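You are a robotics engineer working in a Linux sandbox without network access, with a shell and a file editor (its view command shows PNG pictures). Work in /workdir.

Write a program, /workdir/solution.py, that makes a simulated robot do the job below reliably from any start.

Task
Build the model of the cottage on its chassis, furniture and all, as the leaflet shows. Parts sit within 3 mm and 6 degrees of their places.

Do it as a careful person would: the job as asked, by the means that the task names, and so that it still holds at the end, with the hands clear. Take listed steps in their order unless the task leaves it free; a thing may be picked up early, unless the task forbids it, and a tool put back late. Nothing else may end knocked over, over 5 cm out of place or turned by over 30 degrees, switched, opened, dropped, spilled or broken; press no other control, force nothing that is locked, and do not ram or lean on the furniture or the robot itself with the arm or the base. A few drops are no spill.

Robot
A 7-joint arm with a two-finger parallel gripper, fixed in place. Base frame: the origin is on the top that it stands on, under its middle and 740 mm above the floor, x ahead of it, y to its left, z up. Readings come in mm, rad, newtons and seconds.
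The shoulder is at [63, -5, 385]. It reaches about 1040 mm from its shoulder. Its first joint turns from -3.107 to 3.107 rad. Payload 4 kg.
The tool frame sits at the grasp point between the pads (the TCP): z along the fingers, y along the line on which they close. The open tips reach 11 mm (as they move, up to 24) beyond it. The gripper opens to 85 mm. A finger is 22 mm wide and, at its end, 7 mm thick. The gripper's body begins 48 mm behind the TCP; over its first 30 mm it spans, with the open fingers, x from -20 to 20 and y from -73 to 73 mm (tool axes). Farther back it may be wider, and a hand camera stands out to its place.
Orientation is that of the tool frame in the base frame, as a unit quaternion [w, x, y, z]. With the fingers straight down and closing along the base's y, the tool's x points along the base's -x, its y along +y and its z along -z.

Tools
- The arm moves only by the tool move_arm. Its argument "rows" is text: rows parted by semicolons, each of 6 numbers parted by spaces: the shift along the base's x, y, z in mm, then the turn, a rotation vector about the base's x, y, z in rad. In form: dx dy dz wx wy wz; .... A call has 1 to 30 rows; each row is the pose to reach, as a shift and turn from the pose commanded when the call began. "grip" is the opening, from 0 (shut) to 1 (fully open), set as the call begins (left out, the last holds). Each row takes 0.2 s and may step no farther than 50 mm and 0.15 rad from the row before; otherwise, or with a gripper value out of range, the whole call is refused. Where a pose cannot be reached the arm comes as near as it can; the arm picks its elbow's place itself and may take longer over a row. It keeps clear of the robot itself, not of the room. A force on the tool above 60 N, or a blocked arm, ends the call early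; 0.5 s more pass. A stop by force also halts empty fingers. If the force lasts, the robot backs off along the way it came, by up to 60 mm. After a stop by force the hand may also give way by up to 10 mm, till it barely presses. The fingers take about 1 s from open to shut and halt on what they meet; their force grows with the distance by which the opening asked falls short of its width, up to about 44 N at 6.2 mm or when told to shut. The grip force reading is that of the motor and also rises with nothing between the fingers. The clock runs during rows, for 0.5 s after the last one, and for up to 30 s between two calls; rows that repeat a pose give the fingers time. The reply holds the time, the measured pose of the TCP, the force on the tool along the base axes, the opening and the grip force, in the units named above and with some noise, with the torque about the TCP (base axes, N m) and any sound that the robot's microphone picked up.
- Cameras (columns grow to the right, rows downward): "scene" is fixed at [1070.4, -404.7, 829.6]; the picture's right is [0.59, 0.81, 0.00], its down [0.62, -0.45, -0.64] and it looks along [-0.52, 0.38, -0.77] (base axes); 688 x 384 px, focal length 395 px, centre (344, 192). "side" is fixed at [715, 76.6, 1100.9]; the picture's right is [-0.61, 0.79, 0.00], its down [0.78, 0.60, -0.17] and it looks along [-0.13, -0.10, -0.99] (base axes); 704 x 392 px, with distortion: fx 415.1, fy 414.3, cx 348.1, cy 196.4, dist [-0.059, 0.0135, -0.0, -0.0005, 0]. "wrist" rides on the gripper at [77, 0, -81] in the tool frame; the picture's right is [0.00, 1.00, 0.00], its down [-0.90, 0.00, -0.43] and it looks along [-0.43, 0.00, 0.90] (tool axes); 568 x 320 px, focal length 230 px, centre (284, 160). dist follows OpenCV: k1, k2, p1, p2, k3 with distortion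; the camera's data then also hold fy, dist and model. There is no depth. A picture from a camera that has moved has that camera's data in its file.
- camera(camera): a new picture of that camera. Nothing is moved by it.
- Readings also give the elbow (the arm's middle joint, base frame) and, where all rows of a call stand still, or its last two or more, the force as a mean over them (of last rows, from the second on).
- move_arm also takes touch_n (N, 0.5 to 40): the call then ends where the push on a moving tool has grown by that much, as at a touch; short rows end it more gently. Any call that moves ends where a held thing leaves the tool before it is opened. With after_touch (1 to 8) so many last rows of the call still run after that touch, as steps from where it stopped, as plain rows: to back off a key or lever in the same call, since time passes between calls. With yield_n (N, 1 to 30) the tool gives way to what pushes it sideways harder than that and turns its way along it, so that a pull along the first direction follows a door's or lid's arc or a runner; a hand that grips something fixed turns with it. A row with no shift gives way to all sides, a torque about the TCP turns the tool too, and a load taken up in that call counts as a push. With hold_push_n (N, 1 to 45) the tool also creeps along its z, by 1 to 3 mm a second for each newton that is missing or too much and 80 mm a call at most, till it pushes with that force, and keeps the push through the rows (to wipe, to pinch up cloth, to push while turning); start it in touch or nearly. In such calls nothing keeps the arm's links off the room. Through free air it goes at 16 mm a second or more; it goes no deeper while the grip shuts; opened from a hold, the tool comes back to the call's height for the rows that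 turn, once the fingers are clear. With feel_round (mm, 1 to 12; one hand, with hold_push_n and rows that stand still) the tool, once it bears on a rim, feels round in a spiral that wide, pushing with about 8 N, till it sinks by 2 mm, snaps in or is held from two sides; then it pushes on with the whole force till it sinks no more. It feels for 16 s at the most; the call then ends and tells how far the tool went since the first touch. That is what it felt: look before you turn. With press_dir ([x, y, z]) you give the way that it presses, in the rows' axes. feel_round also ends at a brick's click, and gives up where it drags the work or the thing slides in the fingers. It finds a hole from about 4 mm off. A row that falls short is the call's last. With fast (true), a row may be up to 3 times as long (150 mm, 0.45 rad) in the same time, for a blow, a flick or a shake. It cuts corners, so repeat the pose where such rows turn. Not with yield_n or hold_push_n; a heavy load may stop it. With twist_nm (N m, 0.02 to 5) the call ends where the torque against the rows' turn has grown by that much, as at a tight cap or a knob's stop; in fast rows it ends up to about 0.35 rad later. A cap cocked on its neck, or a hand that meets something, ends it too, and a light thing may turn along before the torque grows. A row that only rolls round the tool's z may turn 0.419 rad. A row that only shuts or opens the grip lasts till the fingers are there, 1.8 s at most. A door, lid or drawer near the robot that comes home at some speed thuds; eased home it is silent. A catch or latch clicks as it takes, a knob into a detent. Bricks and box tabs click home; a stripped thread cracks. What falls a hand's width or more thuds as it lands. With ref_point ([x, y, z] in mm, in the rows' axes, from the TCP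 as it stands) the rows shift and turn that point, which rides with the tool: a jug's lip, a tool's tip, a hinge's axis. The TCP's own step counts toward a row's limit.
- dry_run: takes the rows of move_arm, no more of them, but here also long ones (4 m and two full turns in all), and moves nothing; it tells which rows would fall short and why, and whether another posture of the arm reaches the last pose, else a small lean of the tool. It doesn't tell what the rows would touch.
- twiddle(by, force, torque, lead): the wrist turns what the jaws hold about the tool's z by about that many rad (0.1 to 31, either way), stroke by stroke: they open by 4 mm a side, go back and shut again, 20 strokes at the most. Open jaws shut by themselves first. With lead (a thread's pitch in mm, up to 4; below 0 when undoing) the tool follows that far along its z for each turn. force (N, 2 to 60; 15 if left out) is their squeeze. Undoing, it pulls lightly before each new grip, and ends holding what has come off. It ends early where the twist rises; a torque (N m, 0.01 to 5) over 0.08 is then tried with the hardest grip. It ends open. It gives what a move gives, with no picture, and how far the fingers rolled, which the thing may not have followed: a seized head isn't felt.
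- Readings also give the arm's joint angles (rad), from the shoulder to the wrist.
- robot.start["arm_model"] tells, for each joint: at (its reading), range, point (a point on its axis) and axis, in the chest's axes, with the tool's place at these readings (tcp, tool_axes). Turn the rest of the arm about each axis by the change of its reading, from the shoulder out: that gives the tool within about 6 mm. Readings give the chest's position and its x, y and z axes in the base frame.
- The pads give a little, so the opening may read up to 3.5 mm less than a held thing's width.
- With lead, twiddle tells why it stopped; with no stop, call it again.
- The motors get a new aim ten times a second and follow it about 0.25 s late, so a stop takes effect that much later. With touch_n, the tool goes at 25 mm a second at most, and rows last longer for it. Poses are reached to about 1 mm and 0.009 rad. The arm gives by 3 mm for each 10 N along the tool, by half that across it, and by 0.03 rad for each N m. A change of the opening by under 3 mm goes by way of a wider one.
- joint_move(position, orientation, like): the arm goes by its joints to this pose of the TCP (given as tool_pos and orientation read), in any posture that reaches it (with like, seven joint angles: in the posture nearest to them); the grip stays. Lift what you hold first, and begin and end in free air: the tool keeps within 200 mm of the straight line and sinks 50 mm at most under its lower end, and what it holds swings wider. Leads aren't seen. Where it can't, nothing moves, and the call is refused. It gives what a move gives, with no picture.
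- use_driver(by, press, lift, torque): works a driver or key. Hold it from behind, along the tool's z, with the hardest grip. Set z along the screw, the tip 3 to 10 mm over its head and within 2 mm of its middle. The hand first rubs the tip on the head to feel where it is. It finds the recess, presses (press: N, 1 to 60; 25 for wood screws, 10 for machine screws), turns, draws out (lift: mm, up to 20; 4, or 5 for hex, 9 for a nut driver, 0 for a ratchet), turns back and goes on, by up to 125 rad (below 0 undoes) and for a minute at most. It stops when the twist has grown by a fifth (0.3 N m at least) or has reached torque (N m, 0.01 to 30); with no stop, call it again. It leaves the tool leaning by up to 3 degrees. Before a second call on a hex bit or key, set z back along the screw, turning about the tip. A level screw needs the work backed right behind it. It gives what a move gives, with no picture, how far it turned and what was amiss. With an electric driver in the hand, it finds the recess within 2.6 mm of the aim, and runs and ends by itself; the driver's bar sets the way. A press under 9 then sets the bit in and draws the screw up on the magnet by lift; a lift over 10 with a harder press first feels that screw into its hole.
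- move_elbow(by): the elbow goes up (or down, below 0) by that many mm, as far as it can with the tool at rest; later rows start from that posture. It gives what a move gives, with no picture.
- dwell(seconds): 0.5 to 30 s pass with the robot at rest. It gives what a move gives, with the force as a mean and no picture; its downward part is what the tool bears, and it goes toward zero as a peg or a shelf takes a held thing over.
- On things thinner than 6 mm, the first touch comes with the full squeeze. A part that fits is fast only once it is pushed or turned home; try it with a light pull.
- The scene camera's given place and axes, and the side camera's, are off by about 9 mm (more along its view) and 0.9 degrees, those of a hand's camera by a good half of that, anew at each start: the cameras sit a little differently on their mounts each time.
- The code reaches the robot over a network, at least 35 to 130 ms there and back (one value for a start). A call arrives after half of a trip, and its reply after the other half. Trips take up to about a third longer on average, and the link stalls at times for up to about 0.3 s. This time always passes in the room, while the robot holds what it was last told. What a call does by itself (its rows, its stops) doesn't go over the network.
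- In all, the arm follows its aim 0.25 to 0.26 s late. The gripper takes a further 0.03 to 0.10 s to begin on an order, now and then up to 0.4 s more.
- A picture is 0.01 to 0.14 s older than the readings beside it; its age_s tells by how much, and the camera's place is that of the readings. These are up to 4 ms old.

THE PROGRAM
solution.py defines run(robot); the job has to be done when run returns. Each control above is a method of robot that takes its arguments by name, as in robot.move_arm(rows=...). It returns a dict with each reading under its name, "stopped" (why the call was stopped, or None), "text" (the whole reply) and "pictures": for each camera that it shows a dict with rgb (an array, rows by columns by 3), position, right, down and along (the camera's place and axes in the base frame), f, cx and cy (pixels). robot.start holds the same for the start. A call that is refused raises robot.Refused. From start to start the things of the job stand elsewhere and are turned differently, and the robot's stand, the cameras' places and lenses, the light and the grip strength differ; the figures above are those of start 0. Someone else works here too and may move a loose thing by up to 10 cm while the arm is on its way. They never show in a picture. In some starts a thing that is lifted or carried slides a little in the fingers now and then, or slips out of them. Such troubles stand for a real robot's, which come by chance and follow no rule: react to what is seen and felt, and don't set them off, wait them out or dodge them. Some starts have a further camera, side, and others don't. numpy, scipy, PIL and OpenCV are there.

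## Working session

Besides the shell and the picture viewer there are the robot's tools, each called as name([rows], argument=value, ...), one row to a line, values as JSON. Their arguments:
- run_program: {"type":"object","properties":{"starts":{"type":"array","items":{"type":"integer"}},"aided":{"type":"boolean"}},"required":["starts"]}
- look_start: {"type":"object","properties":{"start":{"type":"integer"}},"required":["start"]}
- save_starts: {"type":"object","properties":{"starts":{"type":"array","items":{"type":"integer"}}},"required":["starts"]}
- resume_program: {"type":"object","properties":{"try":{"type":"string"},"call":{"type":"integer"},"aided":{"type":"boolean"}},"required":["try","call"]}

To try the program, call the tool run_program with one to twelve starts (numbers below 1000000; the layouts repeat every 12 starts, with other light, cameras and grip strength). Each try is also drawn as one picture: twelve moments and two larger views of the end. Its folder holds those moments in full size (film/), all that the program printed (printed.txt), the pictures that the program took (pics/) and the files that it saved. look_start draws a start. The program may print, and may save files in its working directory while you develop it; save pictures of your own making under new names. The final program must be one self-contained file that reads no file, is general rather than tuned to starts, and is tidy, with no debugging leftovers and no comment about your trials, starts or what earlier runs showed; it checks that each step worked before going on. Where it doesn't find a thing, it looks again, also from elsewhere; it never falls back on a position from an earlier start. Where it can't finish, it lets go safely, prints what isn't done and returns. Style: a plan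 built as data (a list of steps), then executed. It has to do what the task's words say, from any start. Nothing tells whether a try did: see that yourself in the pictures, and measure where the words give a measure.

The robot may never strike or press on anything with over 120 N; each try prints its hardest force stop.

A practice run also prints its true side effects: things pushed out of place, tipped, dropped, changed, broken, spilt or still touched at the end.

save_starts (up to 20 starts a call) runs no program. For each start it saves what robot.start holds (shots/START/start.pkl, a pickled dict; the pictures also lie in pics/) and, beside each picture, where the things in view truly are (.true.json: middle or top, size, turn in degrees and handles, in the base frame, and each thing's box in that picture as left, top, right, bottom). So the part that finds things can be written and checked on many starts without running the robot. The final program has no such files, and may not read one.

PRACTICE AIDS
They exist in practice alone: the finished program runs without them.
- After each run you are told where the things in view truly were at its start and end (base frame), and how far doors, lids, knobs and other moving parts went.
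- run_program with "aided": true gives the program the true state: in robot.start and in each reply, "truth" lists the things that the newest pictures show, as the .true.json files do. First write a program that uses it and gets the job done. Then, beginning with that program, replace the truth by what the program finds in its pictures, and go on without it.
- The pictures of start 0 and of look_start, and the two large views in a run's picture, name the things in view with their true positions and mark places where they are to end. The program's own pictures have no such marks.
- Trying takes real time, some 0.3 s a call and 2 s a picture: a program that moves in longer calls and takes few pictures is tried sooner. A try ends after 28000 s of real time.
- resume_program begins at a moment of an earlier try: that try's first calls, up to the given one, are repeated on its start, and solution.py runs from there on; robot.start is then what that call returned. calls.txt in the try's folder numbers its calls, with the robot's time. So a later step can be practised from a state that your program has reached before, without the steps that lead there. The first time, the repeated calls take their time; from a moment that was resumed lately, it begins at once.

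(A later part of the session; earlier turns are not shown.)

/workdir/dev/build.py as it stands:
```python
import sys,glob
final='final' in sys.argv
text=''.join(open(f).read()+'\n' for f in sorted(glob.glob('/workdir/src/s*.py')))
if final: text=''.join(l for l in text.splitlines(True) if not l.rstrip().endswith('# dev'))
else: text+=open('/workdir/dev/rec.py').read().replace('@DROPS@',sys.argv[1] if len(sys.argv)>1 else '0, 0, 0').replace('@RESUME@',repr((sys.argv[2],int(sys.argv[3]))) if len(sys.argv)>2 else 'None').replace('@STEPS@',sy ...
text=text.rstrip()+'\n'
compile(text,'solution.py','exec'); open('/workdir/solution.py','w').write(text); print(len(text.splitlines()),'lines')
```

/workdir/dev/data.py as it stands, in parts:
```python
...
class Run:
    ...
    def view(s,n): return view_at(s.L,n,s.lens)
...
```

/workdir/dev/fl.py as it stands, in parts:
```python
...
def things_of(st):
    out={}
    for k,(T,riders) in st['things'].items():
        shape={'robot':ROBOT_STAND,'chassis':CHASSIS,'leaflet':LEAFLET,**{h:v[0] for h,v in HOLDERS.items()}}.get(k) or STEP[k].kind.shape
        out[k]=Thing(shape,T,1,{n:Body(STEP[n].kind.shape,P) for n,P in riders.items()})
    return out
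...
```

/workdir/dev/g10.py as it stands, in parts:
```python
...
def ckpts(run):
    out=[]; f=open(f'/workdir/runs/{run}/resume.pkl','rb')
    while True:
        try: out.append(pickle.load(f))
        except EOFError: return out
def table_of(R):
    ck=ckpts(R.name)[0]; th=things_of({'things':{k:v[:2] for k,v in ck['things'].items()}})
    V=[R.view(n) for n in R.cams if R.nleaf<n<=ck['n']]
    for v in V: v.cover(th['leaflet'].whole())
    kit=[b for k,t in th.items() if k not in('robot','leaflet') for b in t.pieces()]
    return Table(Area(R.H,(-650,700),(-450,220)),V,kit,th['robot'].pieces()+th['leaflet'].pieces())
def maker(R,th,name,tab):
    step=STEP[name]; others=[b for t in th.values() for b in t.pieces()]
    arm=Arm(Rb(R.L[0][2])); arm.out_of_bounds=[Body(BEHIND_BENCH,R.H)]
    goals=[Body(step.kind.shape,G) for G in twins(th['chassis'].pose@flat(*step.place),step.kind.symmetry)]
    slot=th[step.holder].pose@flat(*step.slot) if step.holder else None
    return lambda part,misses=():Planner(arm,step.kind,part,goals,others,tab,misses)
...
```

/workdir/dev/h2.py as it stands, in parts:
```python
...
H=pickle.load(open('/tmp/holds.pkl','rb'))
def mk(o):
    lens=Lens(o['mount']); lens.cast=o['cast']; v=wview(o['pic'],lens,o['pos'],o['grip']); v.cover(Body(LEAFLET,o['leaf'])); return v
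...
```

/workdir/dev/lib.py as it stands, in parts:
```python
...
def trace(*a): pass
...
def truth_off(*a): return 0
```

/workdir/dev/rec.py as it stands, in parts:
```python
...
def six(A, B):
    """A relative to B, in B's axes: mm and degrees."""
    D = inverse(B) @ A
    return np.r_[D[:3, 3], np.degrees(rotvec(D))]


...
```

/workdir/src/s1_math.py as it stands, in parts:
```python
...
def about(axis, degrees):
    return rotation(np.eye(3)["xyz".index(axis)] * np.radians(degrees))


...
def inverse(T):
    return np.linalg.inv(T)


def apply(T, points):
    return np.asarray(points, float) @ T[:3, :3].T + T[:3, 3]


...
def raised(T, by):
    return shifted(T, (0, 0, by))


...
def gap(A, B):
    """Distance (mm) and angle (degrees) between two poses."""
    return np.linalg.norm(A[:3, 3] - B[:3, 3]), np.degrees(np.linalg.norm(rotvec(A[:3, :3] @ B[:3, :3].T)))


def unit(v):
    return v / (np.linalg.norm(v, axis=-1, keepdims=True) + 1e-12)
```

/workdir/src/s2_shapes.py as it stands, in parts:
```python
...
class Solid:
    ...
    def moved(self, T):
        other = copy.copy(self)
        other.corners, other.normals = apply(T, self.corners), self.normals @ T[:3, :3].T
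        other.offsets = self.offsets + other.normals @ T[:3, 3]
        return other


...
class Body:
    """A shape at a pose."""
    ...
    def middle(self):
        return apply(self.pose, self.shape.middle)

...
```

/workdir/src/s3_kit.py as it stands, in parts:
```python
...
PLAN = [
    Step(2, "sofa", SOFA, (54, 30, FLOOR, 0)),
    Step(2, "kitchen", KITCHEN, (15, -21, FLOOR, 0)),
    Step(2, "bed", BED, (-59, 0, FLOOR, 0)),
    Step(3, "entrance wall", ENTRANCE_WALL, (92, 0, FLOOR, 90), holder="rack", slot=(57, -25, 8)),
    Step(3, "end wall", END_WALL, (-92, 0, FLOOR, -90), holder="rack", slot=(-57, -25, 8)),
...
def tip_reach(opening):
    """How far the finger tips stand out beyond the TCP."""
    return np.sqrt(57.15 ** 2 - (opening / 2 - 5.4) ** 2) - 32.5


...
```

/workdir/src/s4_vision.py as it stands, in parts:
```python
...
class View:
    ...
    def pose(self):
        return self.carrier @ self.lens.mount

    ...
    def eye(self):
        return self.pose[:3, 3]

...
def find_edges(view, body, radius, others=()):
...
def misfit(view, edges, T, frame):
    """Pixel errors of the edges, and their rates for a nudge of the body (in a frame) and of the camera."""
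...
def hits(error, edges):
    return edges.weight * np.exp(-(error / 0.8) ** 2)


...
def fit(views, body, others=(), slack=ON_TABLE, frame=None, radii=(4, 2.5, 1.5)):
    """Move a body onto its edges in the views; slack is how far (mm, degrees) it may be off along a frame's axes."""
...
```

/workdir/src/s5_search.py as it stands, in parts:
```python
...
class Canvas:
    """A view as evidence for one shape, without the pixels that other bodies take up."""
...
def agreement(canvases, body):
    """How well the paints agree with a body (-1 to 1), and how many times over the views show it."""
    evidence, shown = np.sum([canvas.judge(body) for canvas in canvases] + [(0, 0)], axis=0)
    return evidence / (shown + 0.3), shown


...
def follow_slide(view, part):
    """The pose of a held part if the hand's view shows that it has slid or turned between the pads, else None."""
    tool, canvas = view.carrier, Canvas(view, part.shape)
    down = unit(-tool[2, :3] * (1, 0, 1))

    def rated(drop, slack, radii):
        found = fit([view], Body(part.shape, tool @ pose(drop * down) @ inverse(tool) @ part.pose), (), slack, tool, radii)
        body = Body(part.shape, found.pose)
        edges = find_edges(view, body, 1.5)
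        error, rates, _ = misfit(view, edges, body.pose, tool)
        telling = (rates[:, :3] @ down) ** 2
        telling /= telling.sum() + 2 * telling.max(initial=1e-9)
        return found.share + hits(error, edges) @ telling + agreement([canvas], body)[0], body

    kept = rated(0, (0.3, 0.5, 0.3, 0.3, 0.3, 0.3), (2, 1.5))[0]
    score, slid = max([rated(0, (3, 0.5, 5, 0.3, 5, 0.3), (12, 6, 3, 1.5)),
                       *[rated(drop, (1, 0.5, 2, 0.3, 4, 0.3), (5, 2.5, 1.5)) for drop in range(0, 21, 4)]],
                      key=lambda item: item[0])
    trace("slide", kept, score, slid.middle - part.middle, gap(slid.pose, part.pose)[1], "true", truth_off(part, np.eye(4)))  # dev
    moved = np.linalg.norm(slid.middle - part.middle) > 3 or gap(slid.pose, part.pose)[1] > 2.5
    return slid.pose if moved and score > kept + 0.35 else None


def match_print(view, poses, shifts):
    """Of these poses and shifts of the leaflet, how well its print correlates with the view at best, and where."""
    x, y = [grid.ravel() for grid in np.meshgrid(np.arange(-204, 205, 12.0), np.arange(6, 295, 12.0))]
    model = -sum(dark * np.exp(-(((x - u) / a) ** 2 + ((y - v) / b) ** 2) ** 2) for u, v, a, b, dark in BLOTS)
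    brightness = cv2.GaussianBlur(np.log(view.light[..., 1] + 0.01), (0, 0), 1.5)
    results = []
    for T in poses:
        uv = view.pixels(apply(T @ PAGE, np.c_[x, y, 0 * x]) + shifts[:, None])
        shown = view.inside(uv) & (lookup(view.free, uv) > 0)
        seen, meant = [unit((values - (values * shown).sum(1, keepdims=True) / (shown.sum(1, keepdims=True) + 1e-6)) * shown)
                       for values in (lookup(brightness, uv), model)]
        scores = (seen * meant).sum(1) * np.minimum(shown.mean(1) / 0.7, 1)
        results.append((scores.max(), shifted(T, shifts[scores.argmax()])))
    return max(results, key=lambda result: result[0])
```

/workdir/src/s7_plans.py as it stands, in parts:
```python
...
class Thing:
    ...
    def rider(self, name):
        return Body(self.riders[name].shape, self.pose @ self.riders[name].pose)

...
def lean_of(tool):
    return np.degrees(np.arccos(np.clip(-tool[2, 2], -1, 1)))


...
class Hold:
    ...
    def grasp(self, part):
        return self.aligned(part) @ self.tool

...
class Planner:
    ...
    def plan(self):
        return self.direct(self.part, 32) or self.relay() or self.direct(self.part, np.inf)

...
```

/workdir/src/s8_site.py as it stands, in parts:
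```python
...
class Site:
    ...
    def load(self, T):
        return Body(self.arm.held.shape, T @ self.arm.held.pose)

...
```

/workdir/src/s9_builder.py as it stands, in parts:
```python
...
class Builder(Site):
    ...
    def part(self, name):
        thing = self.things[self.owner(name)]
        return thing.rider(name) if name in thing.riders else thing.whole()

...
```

```bash
cd /workdir; cat > dev/h5.py <<'E'
exec(open('/workdir/dev/h2.py').read().split("if __na"+"me__")[0])
def hyps(view,part):
    tool, canvas = view.carrier, Canvas(view, part.shape)
    down = unit(-tool[2, :3] * (1, 0, 1))
    def rated(drop, slack, radii):
        found = fit([view], Body(part.shape, tool @ pose(drop * down) @ inverse(tool) @ part.pose), (), slack, tool, radii)
        body = Body(part.shape, found.pose)
        edges = find_edges(view, body, 1.5)
        error, rates, _ = misfit(view, edges, body.pose, tool)
        telling = (rates[:, :3] @ down) ** 2
        telling /= telling.sum() + 2 * telling.max(initial=1e-9)
        return (found.share, hits(error, edges) @ telling, agreement([canvas], body)[0], *(body.middle-part.middle), gap(body.pose,part.pose)[1])
    return dict(kept=rated(0,(0.3,0.5,0.3,0.3,0.3,0.3),(2,1.5)),wide=rated(0,(3,0.5,5,0.3,5,0.3),(12,6,3,1.5)),
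        A=[rated(d,(1,0.5,2,0.3,4,0.3),(5,2.5,1.5)) for d in range(0,21,4)],
        B=[rated(d,(0.4,0.5,0.6,0.3,1,0.3),(3,1.5)) for d in np.arange(0,22,1.5)])
rng=np.random.default_rng(0); res=[]
for i,o in enumerate(H):
    if i%2!=int(sys.argv[1]): continue
    v=mk(o); shape=STEP[o['name']].kind.shape; T=v.carrier@o['held']; off=o['off']
    if off is None: off=np.zeros(3)
    if np.linalg.norm(off[:2])>2.5 or off[2]>3 or T[2,2]<0.98: continue
    for d in [0]+([rng.uniform(4,20)] if np.linalg.norm(off)<2 and o['first'] else []):
        A=raised(v.carrier@pose(rot=about('y',rng.uniform(-2,2)*(d>0)))@o['held'],d)
        res.append(dict(name=o['name'],run=o['run'],n=o['n'],first=o['first'],d=d,true=apply(T,shape.middle)+off-apply(A,shape.middle),**hyps(v,Body(shape,A))))
pickle.dump(res,open(f'/tmp/h5_{sys.argv[1]}.pkl','wb'))
E
(python dev/h5.py 0 & python dev/h5.py 1; wait); cat > dev/h6.py <<'E'
import pickle,numpy as np,collections
R=sum([pickle.load(open(f'/tmp/h5_{k}.pkl','rb')) for k in (0,1)],[])
def ev(label,rule,verbose=False):
    fp=[];fn=[];n0=n1=0; real=[]
    for r in R:
        est=rule(r); err=(np.zeros(3) if est is None else np.array(est[3:6]))-r['true']; bad=np.hypot(*err[:2])>2.3 or abs(err[2])>3.5
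        if r['true'][2]>-3:
            n0+=1
            if est is not None and bad: fp.append(r['name'].split()[0][:4]+('' if r['first'] else '*'))
        else:
            n1+=1
            if bad: fn.append(r['name'].split()[0][:4]+('!' if est is not None else ''))
            if r['d']==0 and r['first']: real.append(f"{r['true'][2]:.0f}>{err[2]:.0f}")
    print(label,'FP',len(fp),'/',n0,dict(collections.Counter(fp)),'FN',len(fn),'/',n1,dict(collections.Counter(fn)) if verbose else '',' '.join(real))
S=lambda h:h[0]+h[1]+h[2]
def old(r): return r['wide'] if r['wide'][0]>r['kept'][0]+0.25 else None
ev('old',old)
def multi(key,m,zmin,wide=False):
    def rule(r):
        hs=r[key]+([r['wide']] if wide else []); b=max(hs,key=S); base=max([S(r['kept'])]+[S(h) for h in hs if h[5]>-2.5])
        if b[5]<-zmin and S(b)>base+m: return b
        return old(r)
    return rule
for key in 'AB':
    for m in (0.1,0.2,0.3): ev(f'{key} {m}',multi(key,m,3.5),m==0.2)
E
python dev/h6.py
```

```text
old FP 15 / 655 {'entr*': 1, 'part': 2, 'end': 3, 'end*': 3, 'long*': 1, 'rail*': 1, 'entr': 1, 'sofa*': 1, 'chim*': 2} FN 315 / 348  -4>4 -5>5 -16>16 -5>5 -14>14 -4>4 -19>19 -11>11
A 0.1 FP 30 / 655 {'sofa': 1, 'entr*': 1, 'part': 2, 'part*': 1, 'post*': 2, 'post': 6, 'end': 3, 'end*': 3, 'long*': 1, 'rail*': 1, 'notc*': 1, 'sofa*': 4, 'entr': 1, 'chim*': 2, 'notc': 1} FN 40 / 348  -4>4 -5>1 -16>1 -5>1 -14>-2 -4>0 -19>3 -11>1
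A 0.2 FP 17 / 655 {'entr*': 1, 'part': 2, 'part*': 1, 'end': 3, 'end*': 3, 'long*': 1, 'rail*': 1, 'notc*': 1, 'entr': 1, 'sofa*': 1, 'chim*': 2} FN 52 / 348 {'long': 6, 'rail!': 1, 'sofa': 1, 'part': 6, 'porc': 3, 'entr': 9, 'chim!': 1, 'post!': 6, 'post': 6, 'entr!': 2, 'end!': 2, 'end': 1, 'long!': 3, 'wind': 1, 'sofa!': 1, 'part!': 2, 'notc!': 1} -4>4 -5>5 -16>1 -5>1 -14>-2 -4>0 -19>3 -11>1
A 0.3 FP 16 / 655 {'entr*': 1, 'part': 2, 'part*': 1, 'end': 3, 'end*': 3, 'long*': 1, 'rail*': 1, 'entr': 1, 'sofa*': 1, 'chim*': 2} FN 65 / 348  -4>4 -5>5 -16>1 -5>1 -14>-2 -4>0 -19>3 -11>1
B 0.1 FP 26 / 655 {'step*': 1, 'entr*': 1, 'part': 2, 'part*': 1, 'post*': 5, 'end': 3, 'end*': 3, 'long*': 1, 'rail*': 1, 'bed*': 1, 'entr': 1, 'sofa*': 1, 'chim*': 2, 'notc': 1, 'rail': 1, 'bed': 1} FN 38 / 348  -4>4 -5>5 -16>-0 -5>1 -14>-2 -4>-0 -19>1 -11>1
B 0.2 FP 20 / 655 {'entr*': 1, 'part': 2, 'part*': 1, 'post*': 2, 'end': 3, 'end*': 3, 'long*': 1, 'rail*': 1, 'bed*': 1, 'entr': 1, 'sofa*': 1, 'chim*': 2, 'bed': 1} FN 46 / 348 {'long': 5, 'end': 7, 'notc': 1, 'entr': 5, 'chim!': 2, 'kitc': 1, 'part': 4, 'entr!': 2, 'post': 4, 'sofa': 1, 'notc!': 3, 'long!': 3, 'sofa!': 1, 'porc': 2, 'post!': 2, 'kitc!': 1, 'part!': 1, 'bed!': 1} -4>4 -5>5 -16>-0 -5>1 -14>-2 -4>-0 -19>19 -11>1
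B 0.3 FP 18 / 655 {'entr*': 1, 'part': 2, 'part*': 1, 'end': 3, 'end*': 3, 'long*': 1, 'rail*': 1, 'bed*': 1, 'entr': 1, 'sofa*': 1, 'chim*': 2, 'bed': 1} FN 62 / 348  -4>4 -5>5 -16>-0 -5>1 -14>-2 -4>-0 -19>19 -11>1
```

```bash
cd /workdir; cat >> dev/h6.py <<'E'
print()
def rule2(m,mw,rot):
    def rule(r):
        hs=r['A']+[r['wide']]; base=max([S(r['kept'])]+[S(h) for h in hs if h[5]>-2.5 and h[6]<rot]); b=max(hs,key=S)
        if S(b)>base+m and (b[5]<-3.5 or b[6]>rot+1.5): return b
    return rule
for m in (0.15,0.2,0.25,0.3):
    for rot in (3,4,100): ev(f'r2 {m} {rot}',rule2(m,0,rot))
for r in R:
    e=rule2(0.2,0,4)(r)
    if e is not None and e[5]>-3.5: print(r['run'][-3:],r['n'],r['name'],np.round(e,1),r['true'].round(1))
E
python dev/h6.py | tail -n +9
```

```text
r2 0.15 3 FP 11 / 655 {'notc*': 2, 'long*': 1, 'notc': 2, 'chim*': 3, 'end': 1, 'post*': 1, 'part': 1} FN 51 / 348  -4>4 -5>5 -16>1 -5>1 -14>-2 -4>0 -19>3 -11>1
r2 0.15 4 FP 9 / 655 {'notc*': 2, 'long*': 1, 'notc': 2, 'chim*': 3, 'end': 1} FN 52 / 348  -4>4 -5>5 -16>1 -5>1 -14>-2 -4>0 -19>3 -11>1
r2 0.15 100 FP 9 / 655 {'notc*': 2, 'long*': 1, 'notc': 2, 'chim*': 3, 'end': 1} FN 56 / 348  -4>4 -5>5 -16>1 -5>1 -14>-2 -4>0 -19>3 -11>1
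r2 0.2 3 FP 8 / 655 {'notc*': 2, 'long*': 1, 'chim*': 3, 'end': 1, 'part': 1} FN 56 / 348  -4>4 -5>5 -16>1 -5>1 -14>-2 -4>0 -19>3 -11>1
r2 0.2 4 FP 7 / 655 {'notc*': 2, 'long*': 1, 'chim*': 3, 'end': 1} FN 58 / 348  -4>4 -5>5 -16>1 -5>1 -14>-2 -4>0 -19>3 -11>1
r2 0.2 100 FP 7 / 655 {'notc*': 2, 'long*': 1, 'chim*': 3, 'end': 1} FN 62 / 348  -4>4 -5>5 -16>1 -5>1 -14>-2 -4>0 -19>3 -11>1
r2 0.25 3 FP 6 / 655 {'notc*': 1, 'long*': 1, 'chim*': 3, 'part': 1} FN 61 / 348  -4>4 -5>5 -16>1 -5>1 -14>-2 -4>0 -19>3 -11>1
r2 0.25 4 FP 5 / 655 {'notc*': 1, 'long*': 1, 'chim*': 3} FN 63 / 348  -4>4 -5>5 -16>1 -5>1 -14>-2 -4>0 -19>3 -11>1
r2 0.25 100 FP 5 / 655 {'notc*': 1, 'long*': 1, 'chim*': 3} FN 67 / 348  -4>4 -5>5 -16>1 -5>1 -14>-2 -4>0 -19>3 -11>1
r2 0.3 3 FP 5 / 655 {'long*': 1, 'chim*': 3, 'part': 1} FN 72 / 348  -4>4 -5>5 -16>1 -5>1 -14>-2 -4>0 -19>3 -11>1
r2 0.3 4 FP 4 / 655 {'long*': 1, 'chim*': 3} FN 78 / 348  -4>4 -5>5 -16>1 -5>1 -14>-2 -4>0 -19>3 -11>1
r2 0.3 100 FP 4 / 655 {'long*': 1, 'chim*': 3} FN 83 / 348  -4>4 -5>5 -16>1 -5>1 -14>-2 -4>0 -19>3 -11>1
178 798 porch roof [ 0.7  0.8  0.4 -0.8  0.7 -1.9  6.1] [0. 0. 0.]
178 795 porch roof [ 0.7  0.7  0.4 -1.2  0.8 -1.9  6.1] [0. 0. 0.]
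```

```bash
cd /workdir; python - <<'E'
s=open('src/s5_search.py').read()
a=s.index('    kept = rated(0'); b=s.index('def match_print')
s=s[:a]+'''    def moved(body, mm, degrees):
        return body.middle[2] < part.middle[2] - mm or gap(body.pose, part.pose)[1] > degrees

    fits = [rated(0, (0.3, 0.5, 0.3, 0.3, 0.3, 0.3), (2, 1.5)), rated(0, (3, 0.5, 5, 0.3, 5, 0.3), (12, 6, 3, 1.5)),
            *[rated(drop, (1, 0.5, 2, 0.3, 4, 0.3), (5, 2.5, 1.5)) for drop in range(0, 21, 4)]]
    best, slid = max(fits, key=lambda item: item[0])
    unmoved = max((score for score, body in fits if not moved(body, 2.5, 4)), default=0)
    trace("slide", unmoved, best, slid.middle - part.middle, gap(slid.pose, part.pose)[1], "true", truth_off(part, np.eye(4)))  # dev
    return slid.pose if best > unmoved + 0.2 and moved(slid, 3.5, 5.5) else None


'''+s[b:]
open('src/s5_search.py','w').write(s)
E
python dev/build.py "1.2,2,2"; python - <<'E'
exec(open('/workdir/dev/h2.py').read().split("if __na"+"me__")[0])
for o in H[::150]:
    v=mk(o); shape=STEP[o['name']].kind.shape; T=v.carrier@o['held']
    a=follow_slide(v,Body(shape,T)); b=follow_slide(v,Body(shape,raised(T,13)))
    print(o['name'],None if a is None else six(a,T).round(1),None if b is None else six(b,T).round(1))
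E
cat > dev/g14.py <<'E'
exec(open('/workdir/dev/g10.py').read().split("if __na"+"me__")[0])
for run in sys.argv[1:]:
    R=Run(run); cks=ckpts(run); tab=table_of(R); out=[]; t0=time.time()
    for step in PLAN:
        if not step.holder: continue
        ck=[c for c in cks if c['step']==step.name][0]
        th=things_of({'things':{k:v[:2] for k,v in ck['things'].items()}}); part=th[step.holder].rider(step.name); del th[step.holder].riders[step.name]
        c=maker(R,th,step.name,tab)(part).plan(); tips=(c.hold.tool@pose((0,0,tip_reach(c.hold.width))))[2,3]
        out.append(f'{step.name[:4]} {tips:.0f} {lean_of(c.hold.grasp(part)):.0f}{"" if c.to=="place" else " R"}')
    print(run[-3:],'|'.join(out),round(time.time()-t0))
E
(python dev/g14.py 023_start{168,170,172,174,176,178} & python dev/g14.py 023_start{169,171,173,175,177,179}; wait) 2>&1 | cut -c1-220
```

```text
2403 lines
sofa None [-0.3  0.3  0.1  0.8  0.   0. ]
post 3 None [-0.  -1.7 -0.  -1.6  0.  -0. ]
post 3 None [-1.1  0.2 -1.6  0.1  0.3  0. ]
partition None [ 0.1 -0.3  0.2 -0.  -0.   0.1]
end wall None [ 0.3  0.7  0.8  0.1 -0.2  0.1]
steps None [-0.   1.  -0.6  0.5 -0.   0. ]
169 entr 47 0|end  49 10|part 42 15|notc 47 0|long 47 0|rail 16 0|post 49 0|post 49 0|post 49 0|post 49 0 3
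171 entr 47 0|end  48 5|part 41 10|notc 47 0|long 47 0|rail 16 0|post 49 0|post 49 0|post 49 0|post 49 0 2
173 entr 47 0|end  47 0|part 39 0|notc 47 0|long 48 5|rail 16 0|post 50 5|post 49 0|post 49 0|post 49 0 3
175 entr 47 0|end  50 15|part 42 15|notc 47 0|long 48 5|rail 16 0|post 49 0|post 49 0|post 49 0|post 49 0 3
177 entr 47 0|end  50 15|part 42 15|notc 47 0|long 48 5|rail 16 0|post 50 5|post 49 0|post 49 0|post 49 0 4
179 entr 47 0|end  49 10|part 43 20|notc 47 0|long 47 0|rail 16 0|post 49 0|post 49 0|post 49 0|post 49 0 2
168 entr 47 0|end  49 10|part 42 15|notc 47 0|long 47 0|rail 16 0|post 49 0|post 49 0|post 49 0|post 49 0 4
170 entr 47 0|end  51 20|part 44 25|notc 47 0|long 47 0|rail 17 5|post 50 5|post 49 0|post 49 0|post 49 0 3
172 entr 47 0|end  47 0|part 39 0|notc 47 0|long 48 5|rail 16 0|post 52 15|post 50 5|post 50 5|post 49 0 4
174 entr 47 0|end  49 10|part 42 15|notc 47 0|long 47 0|rail 16 0|post 49 0|post 49 0|post 49 0|post 49 0 3
176 entr 47 0|end  51 20|part 44 25|notc 47 0|long 48 5|rail 17 5|post 49 0|post 49 0|post 49 0|post 49 0 2
178 entr 47 0|end  49 10|part 42 15|notc 47 0|long 47 0|rail 16 0|post 50 5|post 49 0|post 49 0|post 49 0 2
```

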